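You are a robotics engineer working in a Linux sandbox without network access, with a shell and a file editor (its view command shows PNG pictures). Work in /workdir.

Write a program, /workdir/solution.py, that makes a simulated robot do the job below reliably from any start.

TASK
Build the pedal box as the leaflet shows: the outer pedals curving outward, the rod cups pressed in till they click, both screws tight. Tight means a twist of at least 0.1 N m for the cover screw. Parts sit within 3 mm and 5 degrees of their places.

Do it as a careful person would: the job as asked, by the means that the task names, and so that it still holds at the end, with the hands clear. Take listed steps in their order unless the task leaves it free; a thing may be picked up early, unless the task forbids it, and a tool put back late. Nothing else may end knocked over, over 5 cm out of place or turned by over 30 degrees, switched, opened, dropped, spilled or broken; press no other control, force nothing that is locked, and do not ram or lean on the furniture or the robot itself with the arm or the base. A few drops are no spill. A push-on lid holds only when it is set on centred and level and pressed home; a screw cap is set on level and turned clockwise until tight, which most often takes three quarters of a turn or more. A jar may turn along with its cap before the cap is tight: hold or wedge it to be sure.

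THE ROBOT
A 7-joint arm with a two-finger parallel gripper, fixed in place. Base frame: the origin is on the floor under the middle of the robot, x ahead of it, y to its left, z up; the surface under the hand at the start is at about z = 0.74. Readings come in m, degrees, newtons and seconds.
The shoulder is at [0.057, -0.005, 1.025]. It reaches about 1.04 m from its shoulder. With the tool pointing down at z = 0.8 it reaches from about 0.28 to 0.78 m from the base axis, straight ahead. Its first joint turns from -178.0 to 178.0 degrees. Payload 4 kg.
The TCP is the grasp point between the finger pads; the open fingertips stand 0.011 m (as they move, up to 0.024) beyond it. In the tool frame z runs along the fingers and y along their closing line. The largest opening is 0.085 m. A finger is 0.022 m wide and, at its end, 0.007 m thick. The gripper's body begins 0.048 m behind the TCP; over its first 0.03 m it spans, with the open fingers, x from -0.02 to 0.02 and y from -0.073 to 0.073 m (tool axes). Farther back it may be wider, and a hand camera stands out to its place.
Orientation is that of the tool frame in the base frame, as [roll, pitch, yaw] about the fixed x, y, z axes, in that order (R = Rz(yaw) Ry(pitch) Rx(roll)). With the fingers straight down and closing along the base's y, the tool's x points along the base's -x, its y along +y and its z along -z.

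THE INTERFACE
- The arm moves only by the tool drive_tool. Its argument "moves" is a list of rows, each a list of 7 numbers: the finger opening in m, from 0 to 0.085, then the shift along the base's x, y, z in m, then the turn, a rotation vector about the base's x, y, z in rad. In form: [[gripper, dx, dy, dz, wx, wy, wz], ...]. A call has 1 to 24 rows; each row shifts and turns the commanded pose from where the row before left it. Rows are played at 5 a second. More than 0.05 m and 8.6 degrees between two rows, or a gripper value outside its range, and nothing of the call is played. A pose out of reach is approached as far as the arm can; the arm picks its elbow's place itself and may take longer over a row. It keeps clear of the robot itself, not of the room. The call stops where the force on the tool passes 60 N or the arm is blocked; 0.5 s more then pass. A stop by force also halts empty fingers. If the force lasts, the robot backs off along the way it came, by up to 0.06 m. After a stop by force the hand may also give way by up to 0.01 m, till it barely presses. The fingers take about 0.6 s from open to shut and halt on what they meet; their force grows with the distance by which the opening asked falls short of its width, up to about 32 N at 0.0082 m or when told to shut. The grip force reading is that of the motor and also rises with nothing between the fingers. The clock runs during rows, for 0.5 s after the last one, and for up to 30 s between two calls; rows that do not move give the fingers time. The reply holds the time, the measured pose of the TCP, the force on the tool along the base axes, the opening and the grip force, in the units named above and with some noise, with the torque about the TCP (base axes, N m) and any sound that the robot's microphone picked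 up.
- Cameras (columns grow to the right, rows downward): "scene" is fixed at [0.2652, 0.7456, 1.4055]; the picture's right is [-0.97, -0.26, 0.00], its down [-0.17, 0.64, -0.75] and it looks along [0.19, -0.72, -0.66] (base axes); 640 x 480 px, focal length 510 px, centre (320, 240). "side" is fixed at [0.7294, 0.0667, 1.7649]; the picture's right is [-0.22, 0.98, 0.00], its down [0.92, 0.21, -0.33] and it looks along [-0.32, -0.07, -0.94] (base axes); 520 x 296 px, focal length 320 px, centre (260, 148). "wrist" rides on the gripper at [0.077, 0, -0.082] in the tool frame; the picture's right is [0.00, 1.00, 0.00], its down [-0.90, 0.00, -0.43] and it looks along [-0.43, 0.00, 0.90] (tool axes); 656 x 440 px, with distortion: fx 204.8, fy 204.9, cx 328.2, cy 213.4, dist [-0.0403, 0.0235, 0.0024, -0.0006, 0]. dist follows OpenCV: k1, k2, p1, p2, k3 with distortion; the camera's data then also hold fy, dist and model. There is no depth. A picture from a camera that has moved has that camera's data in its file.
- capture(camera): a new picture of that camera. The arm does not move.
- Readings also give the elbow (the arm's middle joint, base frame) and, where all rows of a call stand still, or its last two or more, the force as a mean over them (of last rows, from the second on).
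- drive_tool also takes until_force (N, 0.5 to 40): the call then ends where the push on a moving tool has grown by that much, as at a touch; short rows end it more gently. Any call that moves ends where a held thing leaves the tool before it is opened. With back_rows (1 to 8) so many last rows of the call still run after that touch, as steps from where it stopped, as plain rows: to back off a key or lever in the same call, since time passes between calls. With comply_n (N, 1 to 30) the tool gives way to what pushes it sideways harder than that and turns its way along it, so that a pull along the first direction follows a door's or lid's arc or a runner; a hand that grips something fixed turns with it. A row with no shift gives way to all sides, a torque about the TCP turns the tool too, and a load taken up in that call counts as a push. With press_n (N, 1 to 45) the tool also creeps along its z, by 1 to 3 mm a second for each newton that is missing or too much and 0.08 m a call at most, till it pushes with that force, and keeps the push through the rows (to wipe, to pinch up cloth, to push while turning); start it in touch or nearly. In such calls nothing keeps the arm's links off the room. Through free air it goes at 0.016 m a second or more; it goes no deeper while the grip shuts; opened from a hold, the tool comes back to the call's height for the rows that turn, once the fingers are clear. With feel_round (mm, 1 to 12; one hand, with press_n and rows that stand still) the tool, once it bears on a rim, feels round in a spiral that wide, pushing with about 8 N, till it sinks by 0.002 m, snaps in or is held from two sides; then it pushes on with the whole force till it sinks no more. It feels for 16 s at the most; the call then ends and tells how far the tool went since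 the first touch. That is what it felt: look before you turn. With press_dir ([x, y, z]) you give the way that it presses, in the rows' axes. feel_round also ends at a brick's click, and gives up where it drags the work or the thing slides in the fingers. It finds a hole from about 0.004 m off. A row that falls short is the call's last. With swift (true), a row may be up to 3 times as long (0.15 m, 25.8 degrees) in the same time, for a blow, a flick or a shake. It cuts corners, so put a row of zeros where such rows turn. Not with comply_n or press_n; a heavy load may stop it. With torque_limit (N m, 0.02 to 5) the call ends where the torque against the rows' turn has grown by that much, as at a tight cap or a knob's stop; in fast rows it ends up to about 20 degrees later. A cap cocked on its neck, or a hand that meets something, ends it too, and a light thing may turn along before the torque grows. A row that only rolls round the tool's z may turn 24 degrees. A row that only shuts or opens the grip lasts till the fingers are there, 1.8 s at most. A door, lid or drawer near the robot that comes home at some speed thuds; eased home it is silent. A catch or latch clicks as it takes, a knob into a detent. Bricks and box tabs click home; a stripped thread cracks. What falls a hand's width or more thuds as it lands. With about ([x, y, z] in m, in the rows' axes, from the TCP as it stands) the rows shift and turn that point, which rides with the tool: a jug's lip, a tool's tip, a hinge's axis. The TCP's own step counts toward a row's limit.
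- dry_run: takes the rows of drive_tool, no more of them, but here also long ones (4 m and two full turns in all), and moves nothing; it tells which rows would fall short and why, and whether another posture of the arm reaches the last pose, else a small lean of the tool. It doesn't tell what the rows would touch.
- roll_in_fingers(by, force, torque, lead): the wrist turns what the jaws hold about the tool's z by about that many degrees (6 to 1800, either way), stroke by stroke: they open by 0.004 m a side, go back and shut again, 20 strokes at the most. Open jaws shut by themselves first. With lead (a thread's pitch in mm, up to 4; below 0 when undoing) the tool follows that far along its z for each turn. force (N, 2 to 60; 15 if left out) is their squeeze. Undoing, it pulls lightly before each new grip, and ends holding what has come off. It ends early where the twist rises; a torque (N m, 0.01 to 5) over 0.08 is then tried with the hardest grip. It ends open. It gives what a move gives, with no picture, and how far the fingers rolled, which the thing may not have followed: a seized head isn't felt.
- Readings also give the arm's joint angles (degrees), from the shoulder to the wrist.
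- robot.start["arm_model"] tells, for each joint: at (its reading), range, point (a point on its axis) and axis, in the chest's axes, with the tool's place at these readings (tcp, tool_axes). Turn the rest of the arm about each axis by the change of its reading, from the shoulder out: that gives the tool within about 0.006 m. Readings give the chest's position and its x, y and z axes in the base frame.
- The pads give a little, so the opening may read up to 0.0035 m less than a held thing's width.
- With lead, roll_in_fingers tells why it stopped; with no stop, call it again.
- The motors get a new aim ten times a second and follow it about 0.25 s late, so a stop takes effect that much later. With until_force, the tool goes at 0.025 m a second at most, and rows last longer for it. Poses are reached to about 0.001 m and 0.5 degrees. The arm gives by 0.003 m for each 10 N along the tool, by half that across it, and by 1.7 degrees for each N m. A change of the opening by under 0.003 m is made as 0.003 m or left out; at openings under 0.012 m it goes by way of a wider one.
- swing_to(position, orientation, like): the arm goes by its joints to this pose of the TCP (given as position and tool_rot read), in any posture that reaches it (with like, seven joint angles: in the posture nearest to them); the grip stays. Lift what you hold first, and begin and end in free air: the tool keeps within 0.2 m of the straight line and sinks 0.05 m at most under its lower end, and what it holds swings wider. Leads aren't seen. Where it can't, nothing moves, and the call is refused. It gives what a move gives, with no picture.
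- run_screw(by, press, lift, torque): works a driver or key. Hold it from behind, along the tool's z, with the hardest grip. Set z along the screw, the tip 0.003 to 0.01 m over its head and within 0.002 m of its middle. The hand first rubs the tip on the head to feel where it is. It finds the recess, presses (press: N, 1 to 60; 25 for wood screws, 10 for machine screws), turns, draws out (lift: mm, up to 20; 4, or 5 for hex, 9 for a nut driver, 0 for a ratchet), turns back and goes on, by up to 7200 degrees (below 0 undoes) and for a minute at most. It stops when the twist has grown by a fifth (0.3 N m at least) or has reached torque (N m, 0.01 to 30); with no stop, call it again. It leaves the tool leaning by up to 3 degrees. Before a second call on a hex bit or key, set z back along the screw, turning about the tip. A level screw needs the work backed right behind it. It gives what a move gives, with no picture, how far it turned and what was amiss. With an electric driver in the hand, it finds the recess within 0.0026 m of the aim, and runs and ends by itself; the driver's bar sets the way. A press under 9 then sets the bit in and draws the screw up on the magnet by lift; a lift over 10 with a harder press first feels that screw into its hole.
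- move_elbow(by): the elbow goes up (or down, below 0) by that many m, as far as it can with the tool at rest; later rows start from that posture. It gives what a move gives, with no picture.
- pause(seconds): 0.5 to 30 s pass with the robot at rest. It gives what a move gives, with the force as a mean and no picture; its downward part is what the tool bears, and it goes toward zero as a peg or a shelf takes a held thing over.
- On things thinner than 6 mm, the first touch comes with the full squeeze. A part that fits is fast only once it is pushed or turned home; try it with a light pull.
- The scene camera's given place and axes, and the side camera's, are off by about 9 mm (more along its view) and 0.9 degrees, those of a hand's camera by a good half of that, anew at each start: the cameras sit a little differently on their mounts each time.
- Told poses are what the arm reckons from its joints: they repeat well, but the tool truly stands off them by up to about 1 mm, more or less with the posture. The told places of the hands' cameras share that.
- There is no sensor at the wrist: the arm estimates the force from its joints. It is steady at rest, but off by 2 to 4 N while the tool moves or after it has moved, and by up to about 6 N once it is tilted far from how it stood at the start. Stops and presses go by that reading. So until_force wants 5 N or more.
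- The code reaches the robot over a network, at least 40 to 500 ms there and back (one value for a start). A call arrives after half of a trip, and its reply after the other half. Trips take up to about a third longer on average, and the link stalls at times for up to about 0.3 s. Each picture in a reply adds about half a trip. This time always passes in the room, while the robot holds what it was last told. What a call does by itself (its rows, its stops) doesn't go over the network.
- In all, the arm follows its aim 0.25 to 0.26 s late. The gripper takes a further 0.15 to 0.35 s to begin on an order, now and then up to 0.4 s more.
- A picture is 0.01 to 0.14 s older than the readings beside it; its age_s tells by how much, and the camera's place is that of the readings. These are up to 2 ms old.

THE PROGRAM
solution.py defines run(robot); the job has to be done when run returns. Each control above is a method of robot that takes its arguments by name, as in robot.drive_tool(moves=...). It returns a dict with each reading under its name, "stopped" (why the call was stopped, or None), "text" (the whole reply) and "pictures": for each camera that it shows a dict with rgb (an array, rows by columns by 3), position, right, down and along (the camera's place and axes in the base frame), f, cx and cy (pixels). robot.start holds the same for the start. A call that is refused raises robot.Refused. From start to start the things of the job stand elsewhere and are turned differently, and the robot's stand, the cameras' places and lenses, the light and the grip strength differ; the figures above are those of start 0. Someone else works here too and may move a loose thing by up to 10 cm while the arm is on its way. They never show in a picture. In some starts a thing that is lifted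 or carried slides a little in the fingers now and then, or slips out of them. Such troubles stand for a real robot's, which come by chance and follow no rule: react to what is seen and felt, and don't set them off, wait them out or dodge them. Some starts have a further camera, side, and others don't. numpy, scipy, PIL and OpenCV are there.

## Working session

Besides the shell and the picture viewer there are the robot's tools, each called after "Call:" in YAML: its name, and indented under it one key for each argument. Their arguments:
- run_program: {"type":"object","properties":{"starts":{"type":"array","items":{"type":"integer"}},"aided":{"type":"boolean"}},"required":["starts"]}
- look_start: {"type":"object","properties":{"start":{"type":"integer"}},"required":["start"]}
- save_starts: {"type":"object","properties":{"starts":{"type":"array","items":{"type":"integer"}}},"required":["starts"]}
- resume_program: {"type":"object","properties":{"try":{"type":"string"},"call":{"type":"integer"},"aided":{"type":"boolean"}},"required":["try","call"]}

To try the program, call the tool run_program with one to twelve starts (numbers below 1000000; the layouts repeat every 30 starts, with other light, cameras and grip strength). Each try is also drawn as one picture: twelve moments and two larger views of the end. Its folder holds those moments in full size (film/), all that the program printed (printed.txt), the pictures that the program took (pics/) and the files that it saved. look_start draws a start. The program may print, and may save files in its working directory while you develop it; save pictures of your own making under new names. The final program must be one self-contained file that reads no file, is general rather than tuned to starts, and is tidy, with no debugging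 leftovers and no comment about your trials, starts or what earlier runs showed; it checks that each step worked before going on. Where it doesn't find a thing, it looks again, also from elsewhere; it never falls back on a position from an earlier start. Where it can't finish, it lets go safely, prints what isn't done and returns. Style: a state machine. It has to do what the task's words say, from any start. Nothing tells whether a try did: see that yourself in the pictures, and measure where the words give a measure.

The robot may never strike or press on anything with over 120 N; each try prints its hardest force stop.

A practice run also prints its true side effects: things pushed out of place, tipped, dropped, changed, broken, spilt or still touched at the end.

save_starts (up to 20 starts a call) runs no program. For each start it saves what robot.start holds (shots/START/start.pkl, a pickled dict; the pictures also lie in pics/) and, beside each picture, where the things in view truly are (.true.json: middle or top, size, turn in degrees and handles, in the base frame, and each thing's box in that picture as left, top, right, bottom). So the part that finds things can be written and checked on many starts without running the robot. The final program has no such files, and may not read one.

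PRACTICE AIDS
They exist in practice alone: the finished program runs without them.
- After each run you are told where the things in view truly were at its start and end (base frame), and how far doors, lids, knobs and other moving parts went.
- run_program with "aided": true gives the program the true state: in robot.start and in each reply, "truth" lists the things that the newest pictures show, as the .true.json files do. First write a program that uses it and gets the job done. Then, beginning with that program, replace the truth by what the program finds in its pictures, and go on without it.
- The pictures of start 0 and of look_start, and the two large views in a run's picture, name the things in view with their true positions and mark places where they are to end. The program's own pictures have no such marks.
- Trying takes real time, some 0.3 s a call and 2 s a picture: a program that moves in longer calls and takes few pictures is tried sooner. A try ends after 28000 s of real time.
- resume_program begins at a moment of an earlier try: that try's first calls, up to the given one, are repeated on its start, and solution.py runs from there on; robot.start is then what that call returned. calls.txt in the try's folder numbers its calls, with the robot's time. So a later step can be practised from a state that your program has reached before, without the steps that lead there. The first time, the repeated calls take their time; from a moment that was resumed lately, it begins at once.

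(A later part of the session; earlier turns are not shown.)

```bash
cd /workdir/dev; cat m5_world.py
```

```text
# ---------------------------------------------------------------- the things and where they are

class Kind:
    """A sort of thing. The pads close along `across`, or across the z axis of a round thing, on two of its `contacts`,
    and then read within `reading`; in its seat they stay over its `floor` (all in mm). It lies on a table at `rest`."""

    def __init__(self, name, shape, family, width=0, reading=(0, 0), contacts=(), floor=-999, across=None,
                 rest=np.eye(4), leans=(0,), rolls=(0,)):
        self.name, self.shape, self.family = name, shape, family
        self.width, self.reading, self.contacts, self.floor = (np.array(v) / 1000 for v in (width, reading, contacts, floor))
        self.across, self.rest, self.leans, self.rolls = across, rest, leans, rolls
        self.round = across is None


def on_axis(*heights):
    return [(0, 0, z) for z in heights]


LEANS = (0, -10, 10, -20, 20, -35, 35, -45, 45, -55)
ROLLS = (0, -6, 6, -12, 12, -17, 17)
BOX = Kind("box", box_shape(), "green", across=X)
BLOCK = Kind("parts block", Shape(block((-105, 105), (-18, 18), (0.5, 22), "wood")), "warm", across=Y)
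COVER = Kind("cover", cover_shape(), "warm", 29, (25, 32), [(-6, 0, 36), (6, 0, 36)], 28, Y)
PEDALS = [Kind(name, pedal_shape(bend), "warm", 18, (15, 20.5), [(0, y, 8) for y in (-45, -33)], 2.5, X, rolls=ROLLS[:5])
          for name, bend in (("soft pedal", -1), ("middle pedal", 0), ("sustain pedal", 1))]
DRIVER = Kind("screwdriver", driver_shape(), "green", 34, (28, 37), on_axis(148, 160),
              rest=axis_pose((0, 0, 0.0066), 0, 3.2), leans=(-56, -52, -46, -25, 0, 20), rolls=(0, -10, 10, -18, 18, -26, 26))
FELT = Kind("felt", Shape(lathe(((0, 11), (18, 11)), "red")), "red", 22, (13, 23.5), on_axis(14, 16), 10.5,
            rest=axis_pose((0, 0, 0), 0, 90), leans=LEANS)
CUP = Kind("rod cup", cup_shape(), "black", 18, (9, 20), on_axis(1.5, 4, 6.5, 9, 11.5, 14), 1.0,
           rest=axis_pose((0, 0, 0.009), 0, 0), leans=LEANS, rolls=ROLLS)
SCREW = Kind("screw", screw_shape(), "steel", 10.5, (8, 12), on_axis(1.2, 1.4), -9,
             rest=axis_pose((0, 0, 0.0052), 0, 8), leans=LEANS, rolls=ROLLS[:3])
LARGE = [BOX, COVER, BLOCK, DRIVER, *PEDALS]
PARTS = [FELT, CUP, SCREW, COVER, *PEDALS]
COUNTS = {**dict.fromkeys(LARGE, 1), FELT: 3, CUP: 3, SCREW: 2}
LEAST_SCORE = 0.33
FELT_LYING, FELT_FLIPPED = axis_pose((0, 0, 0.011), 0, 0), pose((0, 0, 0.018), rot(X, 180))
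LOOSE_POSES = {FELT: ((90, 0), (0.007, 0.013)), CUP: (range(-90, 91, 30), (0.007, 0.026)), SCREW: ((8,), (0.003, 0.005))}

FELT_SEATS = [pose((x / 1000, -0.025, 0.010)) for x in LANES]
PEDAL_SEATS = [pose((x / 1000, 0.0175, 0.028)) for x in LANES]
CUP_SEAT = pose((0, 0.058, 0.015))
COVER_SEAT = pose((0, 0, 0.056))
SCREW_SEATS = [pose((x, 0, 0.015)) for x in (-0.116, 0.116)]


class Thing:
    """One thing. Once it is built in, it rides on its `base` at the `seat`. One that has fallen onto other things
    has the height of its `perch` over the table."""

    def __init__(self, kind, T, perch=0):
        self.kind, self.shape, self.perch = kind, kind.shape, perch
        self.base, self.seat, self.own = None, None, T
        self.run_down = self.tight = False

    @property
    def T(self):
        return self.base.T @ self.own if self.base else self.own

    @T.setter
    def T(self, T):
        self.own = inv(self.base.T) @ T if self.base else T

    @property
    def middle(self):
        return apply(self.T, self.shape.middle)

    def build_in(self, base, seat, T):
        self.base, self.seat = base, seat
        self.T = T


class World:
    """What is on the bench."""

    def __init__(self):
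        self.things, self.homes = [], {}
        self.clutter, self.beyond = np.zeros((1, 1), np.float32), None

    def all(self, *kinds):
        return [thing for thing in self.things if thing.kind in kinds]

    def one(self, kind):
        if not self.all(kind):
            raise Trouble(f"the {kind.name} is not to be seen")
        return self.all(kind)[0]

    def loose(self, *kinds):
        return [thing for thing in self.all(*kinds) if not thing.base]

    def seated(self, base, seat):
        return next((thing for thing in self.things if thing.base is base and thing.seat is seat), None)

    def missing(self):
        return [kind.name for kind in COUNTS if self.wanted(kind)]

    def scene(self, *without, near=None):
        return [(thing.shape, thing.T) for thing in self.things if thing not in without
                and (near is None or np.linalg.norm(thing.middle - near.middle) < thing.shape.radius + near.shape.radius + 0.06)]

    def footprint(self, margin, *without):
        return cv2.dilate(relief(self.scene(*without), CELL), disc(margin)) > 0

    def within(self, cells, *kinds):
        """The loose things of some kinds that reach into a set of cells."""
        return [thing for thing in self.loose(*kinds) if relief([(thing.shape, thing.T)], CELL)[cells].any()]

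    def around(self, thing, margin, *kinds):
        """The other loose things of some kinds that come within so many cells of a thing."""
        cells = cv2.dilate(relief([(thing.shape, thing.T)], CELL), disc(margin)) > 0
        return [other for other in self.within(cells, *kinds) if other is not thing]

    def riders(self, thing, *without):
        """What is built into a thing, or into those."""
        direct = [other for other in self.things if other.base is thing and other not in without]
        return direct + [rider for other in direct for rider in self.riders(other, *without)]

    def match(self, thing, views, T, slack=FLAT, without=(), reaches=(6, 3, 2)):
        """The pose near T at which a thing and its riders fit the views, and how well."""
        riders = self.riders(thing, *without)
        return fit(views, thing.shape, T, slack, self.scene(thing, *riders, *without, near=Thing(thing.kind, T)),
                   reaches=reaches, riders=[(rider.shape, inv(thing.T) @ rider.T) for rider in riders if rider.kind in LARGE])

    def refit(self, thing, views, slack=FLAT, least=0.4, without=()):
        """Correct a thing's pose by the views, if they show it there."""
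        T, support = self.match(thing, views, thing.T, slack, without)
        if (support or 0) < least - 0.12 * (thing.kind in (BOX, BLOCK)):
            return False
        thing.T = T
        return True

    def find_large(self, views, least):
        """Keep the large things that are where they were, and search for the others."""
        survey = Survey(views)
        for thing in self.loose(*LARGE):
            if not self.refit(thing, nearest(views, thing.T, 8), TUMBLED if thing.perch else FLAT, least + 0.04):
                if thing.kind is BOX:
                    self.follow_box(survey)
                else:
                    self.things.remove(thing)
        for kinds in ([BOX], [COVER], [BLOCK], [DRIVER], PEDALS):
            found = [pair for kind in kinds if not self.all(kind) for pair in self.search(survey, Thing(kind, np.eye(4)))]
            for support, thing in sorted(found, key=lambda pair: -pair[0]):
                if support > least - 0.15 * (thing.kind in (BOX, BLOCK)) and not self.all(thing.kind) and all(
                        np.linalg.norm(thing.middle - other.middle) > 0.03 for other in self.all(*kinds)):
                    self.things.append(thing)

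    def search(self, survey, thing, anchor=None):
        """Pairs of a support and a Thing, for the places on the table where a large thing, or its rider `anchor`, may be."""
        anchor, found = anchor or thing, []
        offset, taken = inv(thing.T) @ anchor.T, self.footprint(2, thing, *self.riders(thing))
        rest = thing.kind.rest @ offset
        for T in survey.flat_guesses(anchor.shape, rest, anchor.kind.family, taken, 5):
            T, support = self.match(thing, nearest(survey.views, T, 8), T @ inv(offset), reaches=(8, 4, 2))
            found.append((support or 0, Thing(thing.kind, T)))
        return found

    def follow_box(self, survey):
        """Find the box again, with all that is built into it."""
        box = self.one(BOX)
        found = [pair for anchor in (box, *self.riders(box)) if anchor.kind in LARGE for pair in self.search(survey, box, anchor)]
        if found:
            box.T = max(found, key=lambda pair: pair[0])[1].T

    def explain(self, survey, kind, place, *hints, without=(), perch=0):
        """The Thing of a small kind that best explains what is seen near a place, with a score for it."""
        pitches, heights = LOOSE_POSES[CUP if perch and kind is FELT else kind]
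        guesses, fill = survey.round_guesses(kind.shape, kind.family, place, pitches, np.add(heights, perch))
        views, tumbles = nearest(survey.views, guesses[0], 6), len(pitches) > 2
        others, found = self.scene(*without, near=Thing(kind, guesses[0])), [(0, guesses[0])]
        for T in [*hints, *guesses[:4 if kind is SCREW else 9]] if fill > 0.3 else ():
            start, slack = (T, TUMBLED) if tumbles else (resting(kind, T, perch), FLAT)
            T, support = fit(views, kind.shape, start, slack, others, reaches=(3, 2, 2))
            found.append(((support or 0) * fill * (1.3 if kind is FELT and abs(T[2, 2]) > 0.9 else 1), T))
        score, T = max(found, key=lambda pair: pair[0])
        if kind is FELT and T[2, 2] < 0:
            T = T @ FELT_FLIPPED
        for pitch in (0, -90, 90) if tumbles and score else ():
            R = axis_pose((0, 0, 0), heading(T[:3, 2]), pitch)[:3, :3]
            rest = resting(kind, pose(apply(T, kind.shape.middle) - R @ kind.shape.middle, R), perch)
            if np.linalg.norm((rest - T) @ [*kind.shape.middle, 1]) < 0.003 and rest[:3, 2] @ T[:3, 2] > 0.98:
                T = fit(views, kind.shape, rest, FLAT, others, reaches=(3, 2))[0]
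        return score, Thing(kind, T, perch)

    def confirm(self, thing, views):
        """Correct a loose thing's pose by close views; tells whether it is there."""
        if thing.kind in LARGE:
            return self.refit(thing, views, TUMBLED if thing.perch else FLAT)
        if thing.perch:
            survey = Rummage(views, self.scene(thing, near=thing), thing.kind.family)
        else:
            survey = Survey(views, self.scene(thing, *self.loose(*PEDALS), near=thing))
        score, found = self.explain(survey, thing.kind, thing.middle[:2], thing.T, without=[thing], perch=thing.perch)
        if score > LEAST_SCORE:
            thing.T = found.T
        return score > LEAST_SCORE

    def wanted(self, kind):
        return COUNTS[kind] - len(self.all(kind))

    def admit(self, found):
        """Add the best of some pairs of a score and a small Thing."""
        for score, thing in sorted(found, key=lambda pair: -pair[0]):
            if DEBUG is not None: DEBUG.append((thing.kind.name, score, thing.middle))
            if score > LEAST_SCORE and self.wanted(thing.kind) and all(
                    np.linalg.norm(thing.middle - other.middle) > 0.012 for other in self.all(thing.kind)):
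                self.things.append(thing)

    def find_small(self, survey, kind, taken):
        """Search the table for the loose things of a small kind."""
        if self.wanted(kind):
            fields = [survey.layer(k, kind.family) * ~(taken | self.beyond) for k in ((0,) if kind is SCREW else (1, 2))]
            self.admit([self.explain(survey, kind, place) for place in spots(fields, self.wanted(kind) + 5)])

    def find_perched(self, views, kind):
        """Search for things of a small kind that have fallen onto or into other things."""
        survey, radius = Rummage(views, self.scene(), kind.family), kind.width / 2.2
        perches = cv2.dilate(relief(self.scene(), CELL), disc(round(radius / CELL / 2)))
        field, near = np.zeros_like(perches), cv2.dilate(perches, disc(6)) > 0
        field[near] = survey.shares(bench_grid(CELL, TABLE + radius)[near] + np.outer(perches[near], Z), kind.family)[0]
        self.admit([self.explain(survey, kind, place, perch=perches[tuple(((place - CORNER) / CELL).round().astype(int))] + 1e-4)
                    for place in spots([field], self.wanted(kind) + 3)])

    def take_stock(self, views):
        """Find all that is loose anew, and the clutter."""
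        if views[0].camera.hue is None:
            tune_camera(views)
        self.things = [thing for thing in self.things if thing.base or thing.kind in LARGE]
        self.find_large(views, 0.5)
        survey = Survey(views, self.scene(*self.loose(*PEDALS)))
        self.beyond = survey.beyond()
        for kind in (FELT, CUP):
            self.find_small(survey, kind, self.footprint(1, *self.all(*PEDALS)))
        survey = Survey(views, self.scene())
        cluttered = survey.clutter(self.footprint(2), self.beyond)
        self.clutter = survey.heights(cluttered)
        self.find_small(survey, SCREW, self.footprint(2) | ndimage.binary_dilation(cluttered, disc(2)))
        for kind in (FELT, CUP, SCREW):
            if self.wanted(kind):
                self.find_perched(views, kind)


DEBUG = None


def tune_camera(views):
    """Learn how the camera sees the table's colour, and how it sits on its mount."""
    camera = views[0].camera
    colours = np.concatenate([view.bench_colours() for view in views])
    camera.hue = densest(np.log(colours / colours[:, 1:2]), 0.02)
    for least in (0.3, 0.45):
        rough = World()
        rough.find_large(views, least)
        calibrate(camera, views, [(thing.shape, thing.T) for thing in (rough.one(BOX), *rough.all(COVER, *PEDALS))])


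def resting(kind, T, perch=0):
    """A round thing's pose, set down so that it just touches the table or its perch."""
    return shifted(T, (TABLE + perch - apply(T, kind.shape.corners)[:, 2].min()) * Z)
```

```bash
cd /workdir/dev; cat m6_plan.py m7_arm.py
```

```text
# ---------------------------------------------------------------- planning

MARGINS = (0, 2, 4, 8, 14)
CRAMPING = (math.inf, 14, 5, 2, 0.6, 0)
CRUISE = 0.075
FLATTEST = -0.55
TIP_GAP = 0.0007
RELEASE = 0.005
GAPS = ((0.005, 0), (0.0025, 1.5))
SLANT_PRICE = 7
NOTCH, QUARTER, LONGEST_STROKE = 10, 9, 11
OVER_BOX = pose((0, 0, 0.14))


@lru_cache(maxsize=None)
def hand_points(opening_mm):
    return hand_shape(opening_mm).cloud(lambda p: 0.0025 if p[2] > -0.02 else 0.005 if p[2] > -0.09 else 0.014)


class Room:
    """Heights of the clutter and of a scene, widened by each of the MARGINS (mm)."""

    def __init__(self, scene, clutter):
        heights = relief(scene, 0.001)
        heights = np.maximum(heights, cv2.resize(clutter, heights.shape[::-1], interpolation=cv2.INTER_NEAREST))
        widened = [cv2.dilate(heights, disc(margin)) for margin in MARGINS]
        self.levels = np.stack([h + (h > 0) * np.float32(margin / 3000) for h, margin in zip(widened, MARGINS)], axis=-1)

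    def gaps(self, points):
        """How far points are above what lies under them, for each margin."""
        cells = np.clip(((points[..., :2] - CORNER) * 1000 + 0.5).astype(int), 0, np.array(self.levels.shape[:2]) - 1)
        return points[..., 2:] - TABLE - self.levels[cells[..., 0], cells[..., 1]]

    def rise(self, points):
        """How far points have to rise to travel freely."""
        return max(TABLE + CRUISE - points[:, 2].min(), 0.012 - self.gaps(points)[:, -1].min())

    def cramping(self, T, opening):
        """A price for how near the hand comes to anything; its body has to keep farther off than its fingers."""
        points = hand_points(round(opening * 1000))
        gaps, fingers = self.gaps(apply(T, points)), points[:, 2] > -0.06
        clear = (gaps[fingers].min(axis=0) > 0).sum(), (gaps[~fingers].min(axis=0) > 0.004).sum()
        return CRAMPING[max(0, min(clear[0], clear[1] - (clear[1] < len(MARGINS))))]

    def above(self, T, points):
        """The pose straight over T from which the tool's `points` travel freely."""
        return shifted(T, max(0, self.rise(apply(T, points))) * Z)


@dataclass
class Goal:
    """A pose for a thing, the lowest that the fingertips may come there, and a price."""
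    T: np.ndarray
    floor: float
    price: float = 0


@dataclass
class Grip:
    """Tool axes to close on a thing with, its pose and width in the pads, the points they should cover, and a price."""
    R: np.ndarray
    held: np.ndarray
    width: float
    contacts: np.ndarray
    price: float


@dataclass
class Move:
    """A way to carry a thing: the tool's pose and opening to take it, its pose in the tool, and where it goes."""
    thing: Thing
    grip: Grip
    grasp: np.ndarray
    opening: float
    hold: np.ndarray
    goal: np.ndarray
    goals: list
    taking: float
    cost: float

    @property
    def reading(self):
        """The range of openings at which the fingers hold the thing."""
        return self.thing.kind.reading if self.grip.width == self.thing.kind.width else (0.003, self.grip.width + 0.002)


def seat_goals(kind, T):
    """The poses in which a thing fills the seat T."""
    return [Goal(T @ pose(R=rot(Z, yaw)), T[2, 3] + kind.floor) for yaw in range(0, 360, 15 if kind.round else 180 if kind is COVER else 360)]


def lying_goals(T, price=0):
    """A pose on the table, and its twin for a round thing that lies on its other side."""
    return [Goal(T @ pose(R=rot(Z, spin)), TABLE + TIP_GAP / 2, price) for spin in (0, 180)]


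def feet_zone(box, margin):
    """The cells under the feet of the fitted pedals."""
    local = apply(inv(box.T), bench_grid(CELL, TABLE))
    return (np.abs(local[..., 0]) < 0.1 + margin) & (local[..., 1] < 0) & (local[..., 1] > -0.15 - margin)


class Planner:
    """Finds ways to take one thing and to set it down."""

    def __init__(self, world, arm, thing):
        self.world, self.arm, self.thing, self.kind = world, arm, thing, thing.kind
        self.room = Room(world.scene(thing), world.clutter)

    def strain(self, T, *openings):
        """A price for having the hand at T."""
        posture = T[2, 2] < FLATTEST and self.arm.posture(shifted(T, CRUISE * Z), T)
        return posture[0] + max(self.room.cramping(T, opening) for opening in openings) if posture else math.inf

    def square_grips(self, T):
        """Grips that close squarely on the thing at T."""
        kind, rolls = self.kind, self.kind.rolls
        if not kind.round:
            yaws = heading(T[:3, :3] @ kind.across) + np.array([-90, 90])
        elif abs(T[2, 2]) > 0.9:
            yaws, rolls = range(0, 360, 15), [0]
        else:
            yaws = heading(T[:3, 2]) + np.array([0, 180])
        for roll, yaw in itertools.product(rolls, yaws):
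            tilt = rot(level(yaw), roll)
            held = self.squared(T, tilt @ level(yaw + 90))
            for lean in kind.leans:
                yield Grip(tilt @ hand_axes(yaw, lean), held, kind.width, apply(held, kind.contacts), abs(roll) / 2)

    def slanted_grips(self, T):
        """Grips from any other side on a small lying thing, which may turn in them; they only serve to shift it."""
        held, shape = self.squared(T, level(heading(T[:3, 2]) + 90)), self.kind.shape
        body, corners = apply(held, shape.solids[0].corners), apply(held, shape.corners)
        for yaw in heading(T[:3, 2]) + np.setdiff1d(np.arange(15, 360, 15), [180]):
            closing = level(yaw + 90)
            contacts = np.array([body[reach > reach.max() - 0.001].mean(axis=0) for reach in (body @ closing, -body @ closing)])
            width = 2 * np.abs((corners - contacts.mean(axis=0)) @ closing).max()
            for lean in self.kind.leans:
                yield Grip(hand_axes(yaw, lean), held, width, contacts, SLANT_PRICE + 200 * (width - self.kind.width))

    def squared(self, T, closing):
        """The thing's pose once pads that close along `closing` have lined it up."""
        if self.kind.round:
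            x = unit(np.cross(closing, T[:3, 2]))
            R = np.array([x, closing, np.cross(x, closing)]).T
        else:
            across = T[:3, :3] @ self.kind.across
            R = Rotation.from_rotvec(np.cross(across, closing * np.sign(across @ closing))).as_matrix() @ T[:3, :3]
        middle = self.kind.contacts.mean(axis=0)
        return pose(apply(T, middle) - R @ middle, R)

    def seat_pads(self, grip, opening, goal):
        """Where the TCP should be for the pads to cover two of the contacts best; and a price."""
        R, tip, middle = grip.R, fingertip(self.kind.width), grip.contacts.mean(axis=0)
        x, z = (v.ravel() for v in np.meshgrid(np.arange(-0.014, 0.0141, 0.001), np.arange(tip - 0.02, tip + 0.003, 0.0005)))
        places, local = middle - np.outer(x, R[:, 0]) - np.outer(z, R[:, 2]), (grip.contacts - middle) @ R
        depth = np.sort(np.minimum(0.011 - np.abs(local[:, :1] + x), tip - z - local[:, 2:]), axis=0)[-2]
        tips = np.array([(u, side * (opening / 2 + v), tip) for u in (-0.011, 0, 0.011) for v in (0, 0.0075) for side in (-1, 1)]) @ R.T
        up = (goal.T @ inv(grip.held))[2]
        fair = (depth > 0.0012) & (places[:, 2] + tips[:, 2].min() > TABLE + TIP_GAP)
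        fair &= places @ up[:3] + up[3] + (tips @ up[:3]).min() > goal.floor
        if not fair.any():
            return middle, math.inf
        price = (np.maximum(0, 0.006 - depth) ** 2 * 1.2e5 + np.abs(x) * 20 + (tip - z) * 10)[fair]
        clear = (self.room.gaps(places[fair] + tips[:, None]) > TIP_GAP).all(axis=0).sum(axis=1)
        k = np.argmin(price + np.array(CRAMPING)[clear])
        return places[fair][k], price[k] if clear[k] else math.inf

    def best(self, T, goals, ends=None):
        """The cheapest Move from T to one of the goals, or None. A dict of `ends` is shared by quick searches, which
        try plain grips only."""
        if not goals:
            return None
        quick, best, least = ends is not None, None, math.inf
        ends, ups, grips = ends if quick else {}, np.array([goal.T[2, :3] for goal in goals]), self.square_grips(T)
        if self.kind is FELT and abs(T[2, 2]) < 0.9:
            grips = itertools.chain(grips, self.square_grips(T @ FELT_FLIPPED))
        if self.kind not in LARGE and abs(T[2, 2]) < 0.9 and abs(ups[0, 2]) < 0.9:
            grips = itertools.chain(grips, self.slanted_grips(T))
        for grip, (gap, fee) in itertools.product(grips, GAPS):
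            price, opening, slopes = grip.price + fee, grip.width + 2 * gap, ups @ grip.held[:3, :3].T @ grip.R[:, 2]
            if price >= least or quick and price or slopes.min() > FLATTEST:
                continue
            place, shallow = self.seat_pads(grip, opening, goals[slopes.argmin()])
            grasp, taking = pose(place, grip.R), price + shallow
            if taking >= least or (taking := taking + self.strain(grasp, opening, self.kind.width)) >= least:
                continue
            hold = inv(grasp) @ grip.held
            key = (hold.round(3) + 0).tobytes()
            if key not in ends:
                ends[key] = self.end(hold, grip.width, goals)
            placing, goal = ends[key]
            if taking + placing < least:
                least = taking + placing
                best = Move(self.thing, grip, grasp, opening, hold, goal, goals, taking, least)
        return best

    def end(self, hold, width, goals):
        """The cheapest of the goals' poses for a thing that is held so, with its price."""
        least, choice = math.inf, None
        for goal in sorted(goals, key=lambda goal: goal.price):
            tool = goal.T @ inv(hold)
            price = goal.price + 3 * max(0, tool[2, 2] + 0.95) + 10 * max(0, tool[2, 2] + 0.8) * (tool[2, 0] < 0)
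            if price < least and (price := price + self.strain(tool, width + RELEASE, self.kind.width)) < least:
                least, choice = price, goal.T
        if self.kind is DRIVER and choice is not None and choice[2, 2] > 0.9:
            least += sum(self.strokes(screw.T[:3, 3], hold)[1] for screw in self.world.all(SCREW))
        return least, choice

    def strokes(self, tip, hold):
        """Two clockwise turns of the upright driver, each as its first axes, the posture there and its degrees; and a
        price. The arm makes them with joints to spare, and between them they pass every angle of a cross recess."""
        kinematics, turns = self.arm.kinematics, [rot(Z, -yaw) for yaw in range(0, 360, NOTCH)]
        q = np.zeros((len(turns), 3, 7))
        for row, R in zip(q, turns):
            tool = pose(tip, R) @ inv(hold)
            postures = kinematics.postures(tool, np.radians([-12, 0, 12]))
            if postures is not None and self.room.cramping(tool, self.kind.width) < CRAMPING[2]:
                row[:] = postures
        spare, q = np.minimum(kinematics.spare(q), q[..., 5] - 22).min(axis=1), q[:, 1]
        spare = np.minimum(spare, np.roll(spare, -1)) * (np.abs(q - np.roll(q, -1, axis=0)).max(axis=1) < 40)
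        runs = []
        for k in range(len(turns)):
            ahead = np.roll(spare, -k)[:LONGEST_STROKE]
            length = int(np.cumprod(ahead > 6).sum())
            runs.append((length + ahead[:length].min(initial=30) / 40, {(k + i) % QUARTER for i in range(length)},
                         (turns[k], q[k], length * NOTCH)))
        first = max(runs, key=lambda run: run[0])
        second = max(runs, key=lambda run: run[0] + 10 * len(run[1] - first[1]))
        return [first[2], second[2]], (LONGEST_STROKE + 1 - first[0]) / 2 + 8 * (QUARTER - len(first[1] | second[1]))

    def parking(self):
        """The cheapest Move to a free place. A felt that cannot be stood up from where it lies is laid elsewhere."""
        move = self.best(self.thing.T, self.sites(self.kind.rest))
        return self.best(self.thing.T, self.sites(FELT_LYING)) if self.kind is FELT and not move else move

    def sites(self, rest):
        """Goals at `rest` on the bare table, clear of the pedals' feet, from which the thing can go on to its seat."""
        world, kind = self.world, self.kind
        small = kind not in LARGE
        taken = world.footprint(0, self.thing) | (world.clutter > 0) | world.beyond | feet_zone(world.one(BOX), 0.01 * small)
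        rim = int(2 * kind.shape.radius / CELL) + 4
        space = ndimage.distance_transform_edt(np.pad(~taken, rim)) * CELL
        outline = apply(rest, kind.shape.cloud(lambda _: 0.012))[:, :2]
        outline = np.unique((outline / 0.008).round(), axis=0) * 0.008
        cells = np.argwhere(~taken[::4, ::4]) * 4
        places = CORNER + cells * CELL
        penalty = 0.03 * np.linalg.norm(places - self.thing.T[:2, 3], axis=1) + 0.3 * np.maximum(0, np.linalg.norm(places, axis=1) - 0.7)
        goals = []
        for yaw in range(0, 360, 20 if small else 10):
            offsets = (outline @ rot(Z, yaw)[:2, :2].T / CELL).round().astype(int) + rim
            gaps = space[cells[:, :1] + offsets[:, 0], cells[:, 1:] + offsets[:, 1]].min(axis=1)
            scores = np.where(gaps > 0.007, np.minimum(gaps, 0.04 if small else 0.025) - penalty, -np.inf)
            for _ in range(4):
                k = scores.argmax()
                if np.isfinite(scores[k]):
                    goals.append(lying_goals(flat_pose(*places[k], yaw) @ rest, 100 * (0.04 - scores[k]))[0])
                    scores[np.linalg.norm(places - places[k], axis=1) < 0.07] = -np.inf
        if rest[2, 2] > 0.9:
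            return goals
        seats, ends = seat_goals(kind, world.one(BOX).T @ OVER_BOX), {}
        if kind is FELT:
            seats = [Goal(seat.T, TABLE) for seat in seats]
        return [turned for goal in goals if (onward := self.best(goal.T, seats, ends))
                for turned in lying_goals(goal.T, goal.price + onward.cost)]


# ---------------------------------------------------------------- moving the arm

TIGHT = 0.4


class Arm:
    """The robot's moves and its latest readings."""

    def __init__(self, robot):
        self.robot, self.kinematics, self.camera = robot, Kinematics(robot.start), Camera()
        self.snaps, self.dropped = 0, False
        self.note(robot.start)
        self.grip = min(self.opening, 0.085)

    def note(self, reply):
        self.reply = reply
        self.snaps += "snap" in reply["text"]
        self.dropped |= "left the tool" in reply["text"]
        self.T = pose(reply["position"], Rotation.from_euler("xyz", reply["tool_rot"], degrees=True).as_matrix())
        self.joints, self.opening = np.array(reply["joint angles"]), reply["gripper_width"]

    def posture(self, *poses):
        return self.kinematics.best(self.joints, *poses)

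    def look(self):
        self.note(self.robot.pause(seconds=0.5))
        return View(self.camera, self.robot.capture(camera="wrist")["pictures"]["wrist"], self.T, self.opening)

    def drive(self, steps, **options):
        """Play rows of shifts and turns; tells whether all of them were played."""
        rows = [[self.grip, *map(float, step)] for step in steps]
        for k in range(0, len(rows), 24):
            self.note(self.robot.drive_tool(moves=rows[k:k + 24], **options))
            if self.reply["stopped"] or "out of reach" in self.reply["text"]:
                return False
        return True

    def move(self, T, step=0.025, **options):
        """Go straight to a pose; tells whether nothing stopped the tool."""
        way = np.r_[T[:3, 3] - self.T[:3, 3], turn_between(self.T, T)]
        count = math.ceil(max(np.linalg.norm(way[:3]) / step, np.linalg.norm(way[3:]) / 0.1, 1e-3))
        return self.drive([way / count] * count, **options)

    def settle(self, T):
        """Go carefully to a pose in free air, and trim what is left over."""
        for _ in range(3):
            way = np.linalg.norm(T[:3, 3] - self.T[:3, 3])
            if way < 0.0003 and np.linalg.norm(turn_between(self.T, T)) < 0.003:
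                return
            if not (self.move(T, 0.005, until_force=9) if way > 0.002 else self.move(T)):
                raise Trouble(f"the hand was stopped short of its aim ({self.reply['stopped'] or 'out of reach'})")

        self.grip, self.dropped = opening, False
        self.drive(np.zeros((2, 6)))

    def press(self, force):
        """Push straight down for a moment."""
        self.drive(np.zeros((8, 6)), press_n=force, press_dir=[0, 0, -1])

    def roll(self, degrees):
        """Roll what stands between the fingers clockwise; tells how far they rolled and whether that ended early."""
        self.note(self.robot.roll_in_fingers(by=degrees, force=15, torque=0.12, lead=0.3))
        return self.reply.get("fingers rolled", 0), bool(self.reply["stopped"])

    def twist(self, degrees, tip):
        """Press down and turn clockwise about the upright through a point, for at most one call; tells how far, and
        whether the twist rose to TIGHT."""
        self.press(12)
        before = self.T
        self.drive([[0, 0, 0, 0, 0, -math.radians(3)]] * min(24, math.ceil(degrees / 3)), about=(tip - self.T[:3, 3]).tolist(),
                   press_n=12, press_dir=[0, 0, -1], torque_limit=TIGHT)
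        return math.degrees(turn_between(self.T, before)[2]), "torque" in (self.reply["stopped"] or "")

    def swing(self, T, joints):
        angles = Rotation.from_matrix(T[:3, :3]).as_euler("xyz", degrees=True)
        try:
            self.note(self.robot.swing_to(position=T[:3, 3].tolist(), orientation=angles.tolist(), like=joints.tolist()))
        except self.robot.Refused:
            self.move(T)
        if self.reply["stopped"] or np.linalg.norm(self.T[:3, 3] - T[:3, 3]) > 0.02:
            raise Trouble(f"the arm was stopped on its way ({self.reply['stopped'] or 'out of reach'})")

    def travel(self, T, joints, room, points):
        """Swing to a pose by the joints, raising the shoulder as far as it takes to keep `points` of the tool clear."""
        def route(lift, step):
            up = np.eye(7)[1] * lift
            corners = [self.joints, self.joints - up, joints - up, joints]
            return np.concatenate([np.linspace(a, b, math.ceil(np.abs(b - a).max() / step) + 1)[1:]
                                   for a, b in zip(corners, corners[1:])] + [[joints]])

        def shortfall(lift):
            _, _, places, axes = self.kinematics.forward(route(lift, 4))
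            return max(room.rise(points @ R.T + place) for place, R in zip(places, axes))

        lift = next((lift for lift in (0, 4, 8, 14, 22, 32, 45) if shortfall(lift) < 0.009), None)
        if lift is None:
            raise Trouble("the arm has no clear way")
        stations = route(lift, 50)[:-2]
        for q, place, R in zip(stations, *self.kinematics.forward(stations)[2:]):
            self.swing(pose(place, R), q)
        self.swing(T, joints)
```

```bash
cd /workdir/dev; cat m8_hand.py
```

```text
# ---------------------------------------------------------------- handling things

LOOKOUTS = [(0.44, 0.46, 270, 0), (0.50, 0.30, 270, 25), (0.40, 0.12, 270, -10), (0.52, -0.05, 270, 0),
            (0.46, -0.2, 180, -10), (0.46, 0.03, 180, -10), (0.46, 0.26, 180, -10), (0.46, 0.48, 190, -10),
            (0.66, 0.46, 190, -20), (0.70, 0.24, 180, -20), (0.72, 0.02, 180, -20), (0.70, -0.2, 170, -20),
            (0.50, -0.14, 90, 30), (0.42, 0.1, 90, 0), (0.52, 0.32, 90, 0), (0.52, 0.08, 150, -45)]
EYE = np.array([0.077, 0, -0.082])
SIGHTS = np.array([rot(Y, ahead) @ rot(X, aside) @ Z for ahead in (-22, -8, 6) for aside in (-38, -20, 0, 20, 38)])
JUST_TAKEN = (0.002, 0.0003, 0.0007, 0.01, 0.04, 0.01)
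CARRIED = (0.001, 0.0003, 0.001, 0.01, 0.04, 0.01)
SETTLED = (0.002, 0.002, 0.001, 0.02, 0.02, 0.03)
UPRIGHT = (0.0007, 0.0007, 0.003, 0.02, 0.02, 0)
PROBES = [0 * X] + [0.0013 * level(a) for a in (0, 180, 90, 270)] + [0.0023 * level(a) for a in (45, 225, 135, 315, 0, 180, 90, 270)]
# Heights over a seat (m): where a part is sure to be clear of it, where it counts as in, and where it is let go.
ENTRIES = {FELT: (0.008, 0.002, 0), CUP: (0.012, 0.0065, 0), SCREW: (0.013, 0.005, 0.0105), COVER: (0.016, 0.0065, 0),
           **dict.fromkeys(PEDALS, (0.031, 0.008, 0))}
STANDING = 0.005
RECESS = 0.0025


class Hand:
    """Looks at things, takes them and sets them down, keeping the world up to date."""

    def __init__(self, arm, world):
        self.arm, self.world = arm, world
        self.load = None

    @property
    def room(self):
        return Room(self.world.scene(self.load and self.load.thing), self.world.clutter)

    @property
    def points(self):
        """The hand and its load, in the tool's frame."""
        points = hand_points(round(max(self.arm.opening, 0.01) * 1000))
        return np.r_[points, apply(self.load.hold, self.load.thing.shape.cloud(lambda _: 0.01))] if self.load else points

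    def holds(self):
        """Tell whether there is a load, and forget it if it has left the fingers."""
        if self.load and (self.arm.dropped or self.arm.opening < self.load.reading[0]):
            self.load = None
        return bool(self.load)

    def check_load(self):
        if (load := self.load) and not self.holds():
            raise Trouble(f"the {load.thing.kind.name} has slipped out of the fingers")

    def lift(self):
        top = self.room.above(self.arm.T, self.points)
        self.arm.move(top, 0.012)
        self.check_load()

    def hover(self, T, like=None):
        """Go to the place straight over T from which the hand travels freely, in a posture `like` the given angles."""
        room, points = self.room, self.points
        if room.rise(apply(self.arm.T, points)) > 0.002:
            self.lift()
        top = room.above(T, points)
        posture = self.arm.posture(top, T) if like is None else self.arm.kinematics.best(like, top, T, pull=1 / 30)
        if not posture:
            raise Trouble("a place is out of reach")
        self.arm.travel(top, posture[1], room, points)
        self.check_load()

    def look(self):
        view = self.arm.look()
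        self.check_load()
        return view

    def look_round(self, place, R, count):
        """Close views of a place from different sides, with the tool's axes R and neither hand nor load in the way."""
        room, points, stands = self.room, self.points, []
        hidden = np.isfinite(trace([(self.load.thing.shape, self.load.hold)] if self.load else [], EYE, SIGHTS)[0])
        for ray in SIGHTS[~hidden] @ R.T:
            for distance in np.arange(0.11, 0.4, 0.015) if ray[2] < -0.55 else ():
                T = pose(place - distance * ray - R @ EYE, R)
                if room.rise(apply(T, points)) <= 0:
                    if posture := self.arm.posture(T):
                        covered = room.gaps(place - np.outer(np.arange(0.022, 0.1, 0.004), ray))[:, 0].min() < 0
                        stands.append((ray, T, (0.3 if covered else 1) * ray[2] ** 2 / distance / (2 + posture[0])))
                    break
        chosen = []
        while stands and len(chosen) < count:
            chosen.append(max(stands, key=lambda stand: stand[2] * min([0.6] + [np.linalg.norm(stand[0] - other[0]) for other in chosen])))
        views = []
        for _, T, _ in chosen:
            self.hover(T)
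            views.append(self.look())
        if not views:
            raise Trouble("a place cannot be looked at")
        return views

    def survey(self, shift):
        """Views of the whole bench, the first from where the hand is."""
        views = [self.look()] if self.world.things else []
        self.arm.set_grip(0.085)
        for x, y, yaw, lean in LOOKOUTS:
            R = hand_axes(yaw, lean)
            T = pose((x, y, 1.02) + shift - R @ EYE, R)
            if posture := self.arm.posture(T):
                self.arm.travel(T, posture[1], Room(self.world.scene(), np.full((1, 1), 0.1, np.float32)), self.points)
                views.append(self.look())
        return views

    def take(self, move):
        """Look closely at a thing, grip it and lift it; unless it turns out to lie so that the move will not do."""
        arm, world, thing = self.arm, self.world, move.thing
        views = self.look_round(thing.middle, move.grasp[:3, :3], 3)
        for other in world.around(thing, 25, BOX, COVER, *PEDALS):
            world.refit(other, views)
        if not world.confirm(thing, views):
            raise Trouble(f"the {thing.kind.name} is not where it was seen")
        planned, move = move, Planner(world, arm, thing).best(thing.T, move.goals)
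        if not move or move.taking > planned.taking + 10:
            return False
        arm.set_grip(move.opening)
        self.hover(move.grasp)
        arm.settle(move.grasp)
        arm.set_grip(0)
        if not move.reading[0] < arm.opening < move.reading[1]:
            arm.set_grip(move.opening)
            raise Trouble(f"the fingers did not close on the {thing.kind.name}")
        self.load = move
        world.homes.setdefault(thing.kind, move.grip.held)
        self.lift()
        self.study_load(self.look(), JUST_TAKEN)
        return True

    def study_load(self, view, slack):
        """Correct how the load sits in the fingers; a large change has to explain the picture clearly better."""
        load, side = self.load, unit(view.tool[:3, 1] * (1, 1, 0))
        thing, axes = load.thing, np.array([np.cross(side, Z), side, Z]).T
        thing.T = view.tool @ load.hold
        others = self.world.scene(thing)
        before = fit([view], thing.shape, thing.T, np.zeros(6), others, reaches=(2,))[1] or 0
        T, support = fit([view], thing.shape, thing.T, slack, others, axes)
        change = np.linalg.norm(apply(T, thing.shape.middle) - thing.middle)
        if (support or 0) > max(0.35, before + 0.2 * (change > 0.0012)):
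            thing.T, load.hold = T, inv(view.tool) @ T

    def let_go(self):
        load, self.load = self.load, None
        load.thing.T = self.arm.T @ load.hold
        self.arm.set_grip(load.grip.width + RELEASE)
        self.lift()

    def lower(self, tool, beyond):
        """Go down to a pose, or at most `beyond` it, till two touches agree; gives how high over it the tool ended."""
        heights = [math.inf]
        while len(heights) < 6:
            free = self.arm.move(shifted(tool, -beyond * Z), 0.002, until_force=6)
            self.check_load()
            heights.append(self.arm.T[2, 3] - tool[2, 3])
            if free or heights[-1] < 0.001 or heights[-2] - heights[-1] < 0.0007:
                break
        return heights[-1]

    def put_down(self, goal):
        """Lay the load on the table."""
        load = self.load
        self.hover(goal @ inv(load.hold))
        self.study_load(self.look(), CARRIED)
        tool = goal @ inv(load.hold)
        self.arm.settle(shifted(tool, 0.006 * Z))
        self.lower(tool, 0.002)
        self.let_go()
        load.thing.T = goal

    def put_back(self):
        """Return the load to where it was taken from."""
        self.lift()
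        self.put_down(self.load.grip.held)

    def find_box(self, place, R):
        """Look at a place on the box, and correct the box's pose and the load's."""
        load = self.load
        views = self.look_round(place, R, 2)
        if load:
            self.study_load(views[-1], CARRIED)
            views = [view.without(load.thing.shape, view.tool @ load.hold) for view in views]
        if not self.world.refit(self.world.one(BOX), views, without=[load.thing] if load else []):
            raise Trouble("the box is not where it was seen")
        return views

    def entries(self, aim, spread, clear, home, beyond):
        """Lower the load from `clear` over a pose, and over places that the matrix `spread` lays round it; yields the
        tool's pose for each place at which it comes down to within `home`."""
        arm = self.arm
        for probe in PROBES:
            tool = shifted(aim @ inv(self.load.hold), spread @ probe)
            arm.move(shifted(arm.T, max(0, tool[2, 3] + clear - arm.T[2, 3]) * Z))
            arm.settle(shifted(tool, clear * Z))
            if self.lower(tool, beyond) < home:
                yield tool

    def put_in(self, base, seat, planned):
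        """Set the load into a seat; `planned` is the pose of the base for which its goal was chosen."""
        load, thing = self.load, self.load.thing
        clear, home, _ = ENTRIES[thing.kind]
        goal = inv(planned) @ load.goal
        views = self.find_box((base.T @ seat)[:3, 3], (base.T @ goal @ inv(load.hold))[:3, :3])
        if base.base:
            self.world.refit(base, views, SETTLED, without=[thing])
        self.hover(base.T @ goal @ inv(load.hold))
        self.study_load(self.look(), CARRIED)
        entries = self.entries(base.T @ goal, base.T[:3, :3], clear, home, 0.003 * (thing.kind is not SCREW))
        if not any(thing.kind is not CUP or self.click(tool) for tool in entries):
            raise Trouble(f"the {thing.kind.name} does not go into its seat")
        self.let_go()
        thing.build_in(base, seat, base.T @ pose(seat[:3, 3] + STANDING * (thing.kind is SCREW) * Z, goal[:3, :3]))
        if not self.sits(thing, UPRIGHT if thing.kind is SCREW else SETTLED, 0.003):
            thing.build_in(None, None, thing.T)
            raise Trouble(f"the {thing.kind.name} does not sit in its seat")

    def click(self, tool):
        """Press the load down, harder each time as long as it sinks in, till it is heard to snap."""
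        snaps = self.arm.snaps
        for force in (10, 18, 22, 26):
            self.arm.press(force)
            if self.arm.snaps > snaps or self.arm.T[2, 3] > tool[2, 3] + 0.003:
                break
        return self.arm.snaps > snaps

    def sits(self, thing, slack, within):
        """Look whether a part that was built in is where it is meant to be."""
        meant = thing.own
        for count in (2, 4):
            views = self.look_round(thing.middle, self.arm.T[:3, :3], count)
            self.world.refit(self.world.one(BOX), views, without=[thing])
            thing.own = meant
            if self.world.refit(thing, views, slack, 0.3) and np.linalg.norm(thing.own[:3, 3] - meant[:3, 3]) < within:
                return True
            thing.own = meant
        return False

    def run_down(self, screw):
        """Roll a standing screw in between the fingertips, till its head is down on the cover."""
        arm, R = self.arm, hand_axes(heading(screw.middle) + 180)
        arm.set_grip(0.02)
        self.world.refit(screw.base, self.find_box(screw.T[:3, 3], R), SETTLED)
        station = pose(apply(screw.base.T, screw.seat[:3, 3]) + fingertip(0.02) * Z, R)
        self.hover(station)
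        arm.settle(shifted(station, 0.012 * Z))
        cover = self.lower(station, 0.003)
        if abs(cover) > 0.003:
            raise Trouble("the fingertips do not come down on the cover beside the screw")
        rolled = 0
        for _ in range(6):
            arm.settle(pose(station[:3, 3] + (cover + 0.001) * Z, hand_axes(heading(arm.T[:3, 1]) - 90)))
            more, stopped = arm.roll(720)
            arm.set_grip(0.02)
            rolled += more
            if stopped and (rolled > 1400 or more < 90):
                break
        self.lift()
        screw.own = screw.seat
        screw.run_down = self.sits(screw, UPRIGHT, 0.0018)
        if not screw.run_down:
            raise Trouble("a screw is not down on the cover")

    def tighten(self, screw):
        """Feel for a screw's recess with the driver, and turn it stroke by stroke till the twist rises."""
        load = self.load
        strokes, _ = Planner(self.world, self.arm, load.thing).strokes(screw.T[:3, 3], load.hold)
        for home, (R, joints, degrees) in itertools.product((0.001, 0.004), strokes):
            axes = R @ load.hold[:3, :3].T
            self.world.refit(screw.base, self.find_box(screw.T[:3, 3], axes), SETTLED)
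            self.gauge(pose(apply(screw.base.T, screw.seat[:3, 3] * (0.88, 1, 1)), R), joints)
            aim = pose(apply(screw.base.T, screw.seat[:3, 3] + RECESS * Z), R)
            for _ in self.entries(aim, 1.5 * rot(Z, heading(axes[:, 0])), 0.007, home, 0.003):
                screw.tight = self.wrench(degrees)
                self.draw_out()
                if screw.tight:
                    return self.lift()
        raise Trouble("a screw does not come tight")

    def gauge(self, place, joints):
        """Touch a place on the cover with the driver's tip, to learn how far the driver stands out of the hand."""
        arm, load = self.arm, self.load
        tool = place @ inv(load.hold)
        self.hover(tool, joints)
        arm.settle(shifted(tool, 0.012 * Z))
        longer = self.lower(tool, 0.007)
        if abs(longer) > 0.006:
            raise Trouble("the screwdriver has shifted in the fingers")
        load.hold = load.hold @ pose(-longer * Z)

    def wrench(self, degrees):
        """Turn the driver by up to so many degrees; tells whether the twist stopped it twice at the same angle."""
        was_stopped = False
        while degrees > 6 or was_stopped and degrees > -6:
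            turned, stopped = self.arm.twist(max(degrees, 15), (self.arm.T @ self.load.hold)[:3, 3])
            self.check_load()
            if stopped and was_stopped and turned < 12:
                return True
            if stopped:
                self.slacken()
            was_stopped, degrees = stopped, degrees - max(turned, 3)
        return False

    def slacken(self):
        """Take the twist off the driver."""
        tip = pose((self.arm.T @ self.load.hold)[:3, 3])
        self.arm.move(tip @ pose(R=rot(Z, 3)) @ inv(tip) @ self.arm.T)

    def draw_out(self):
        for _ in range(4):
            self.slacken()
            if self.arm.move(shifted(self.arm.T, 0.012 * Z), 0.002, until_force=8):
                return
```

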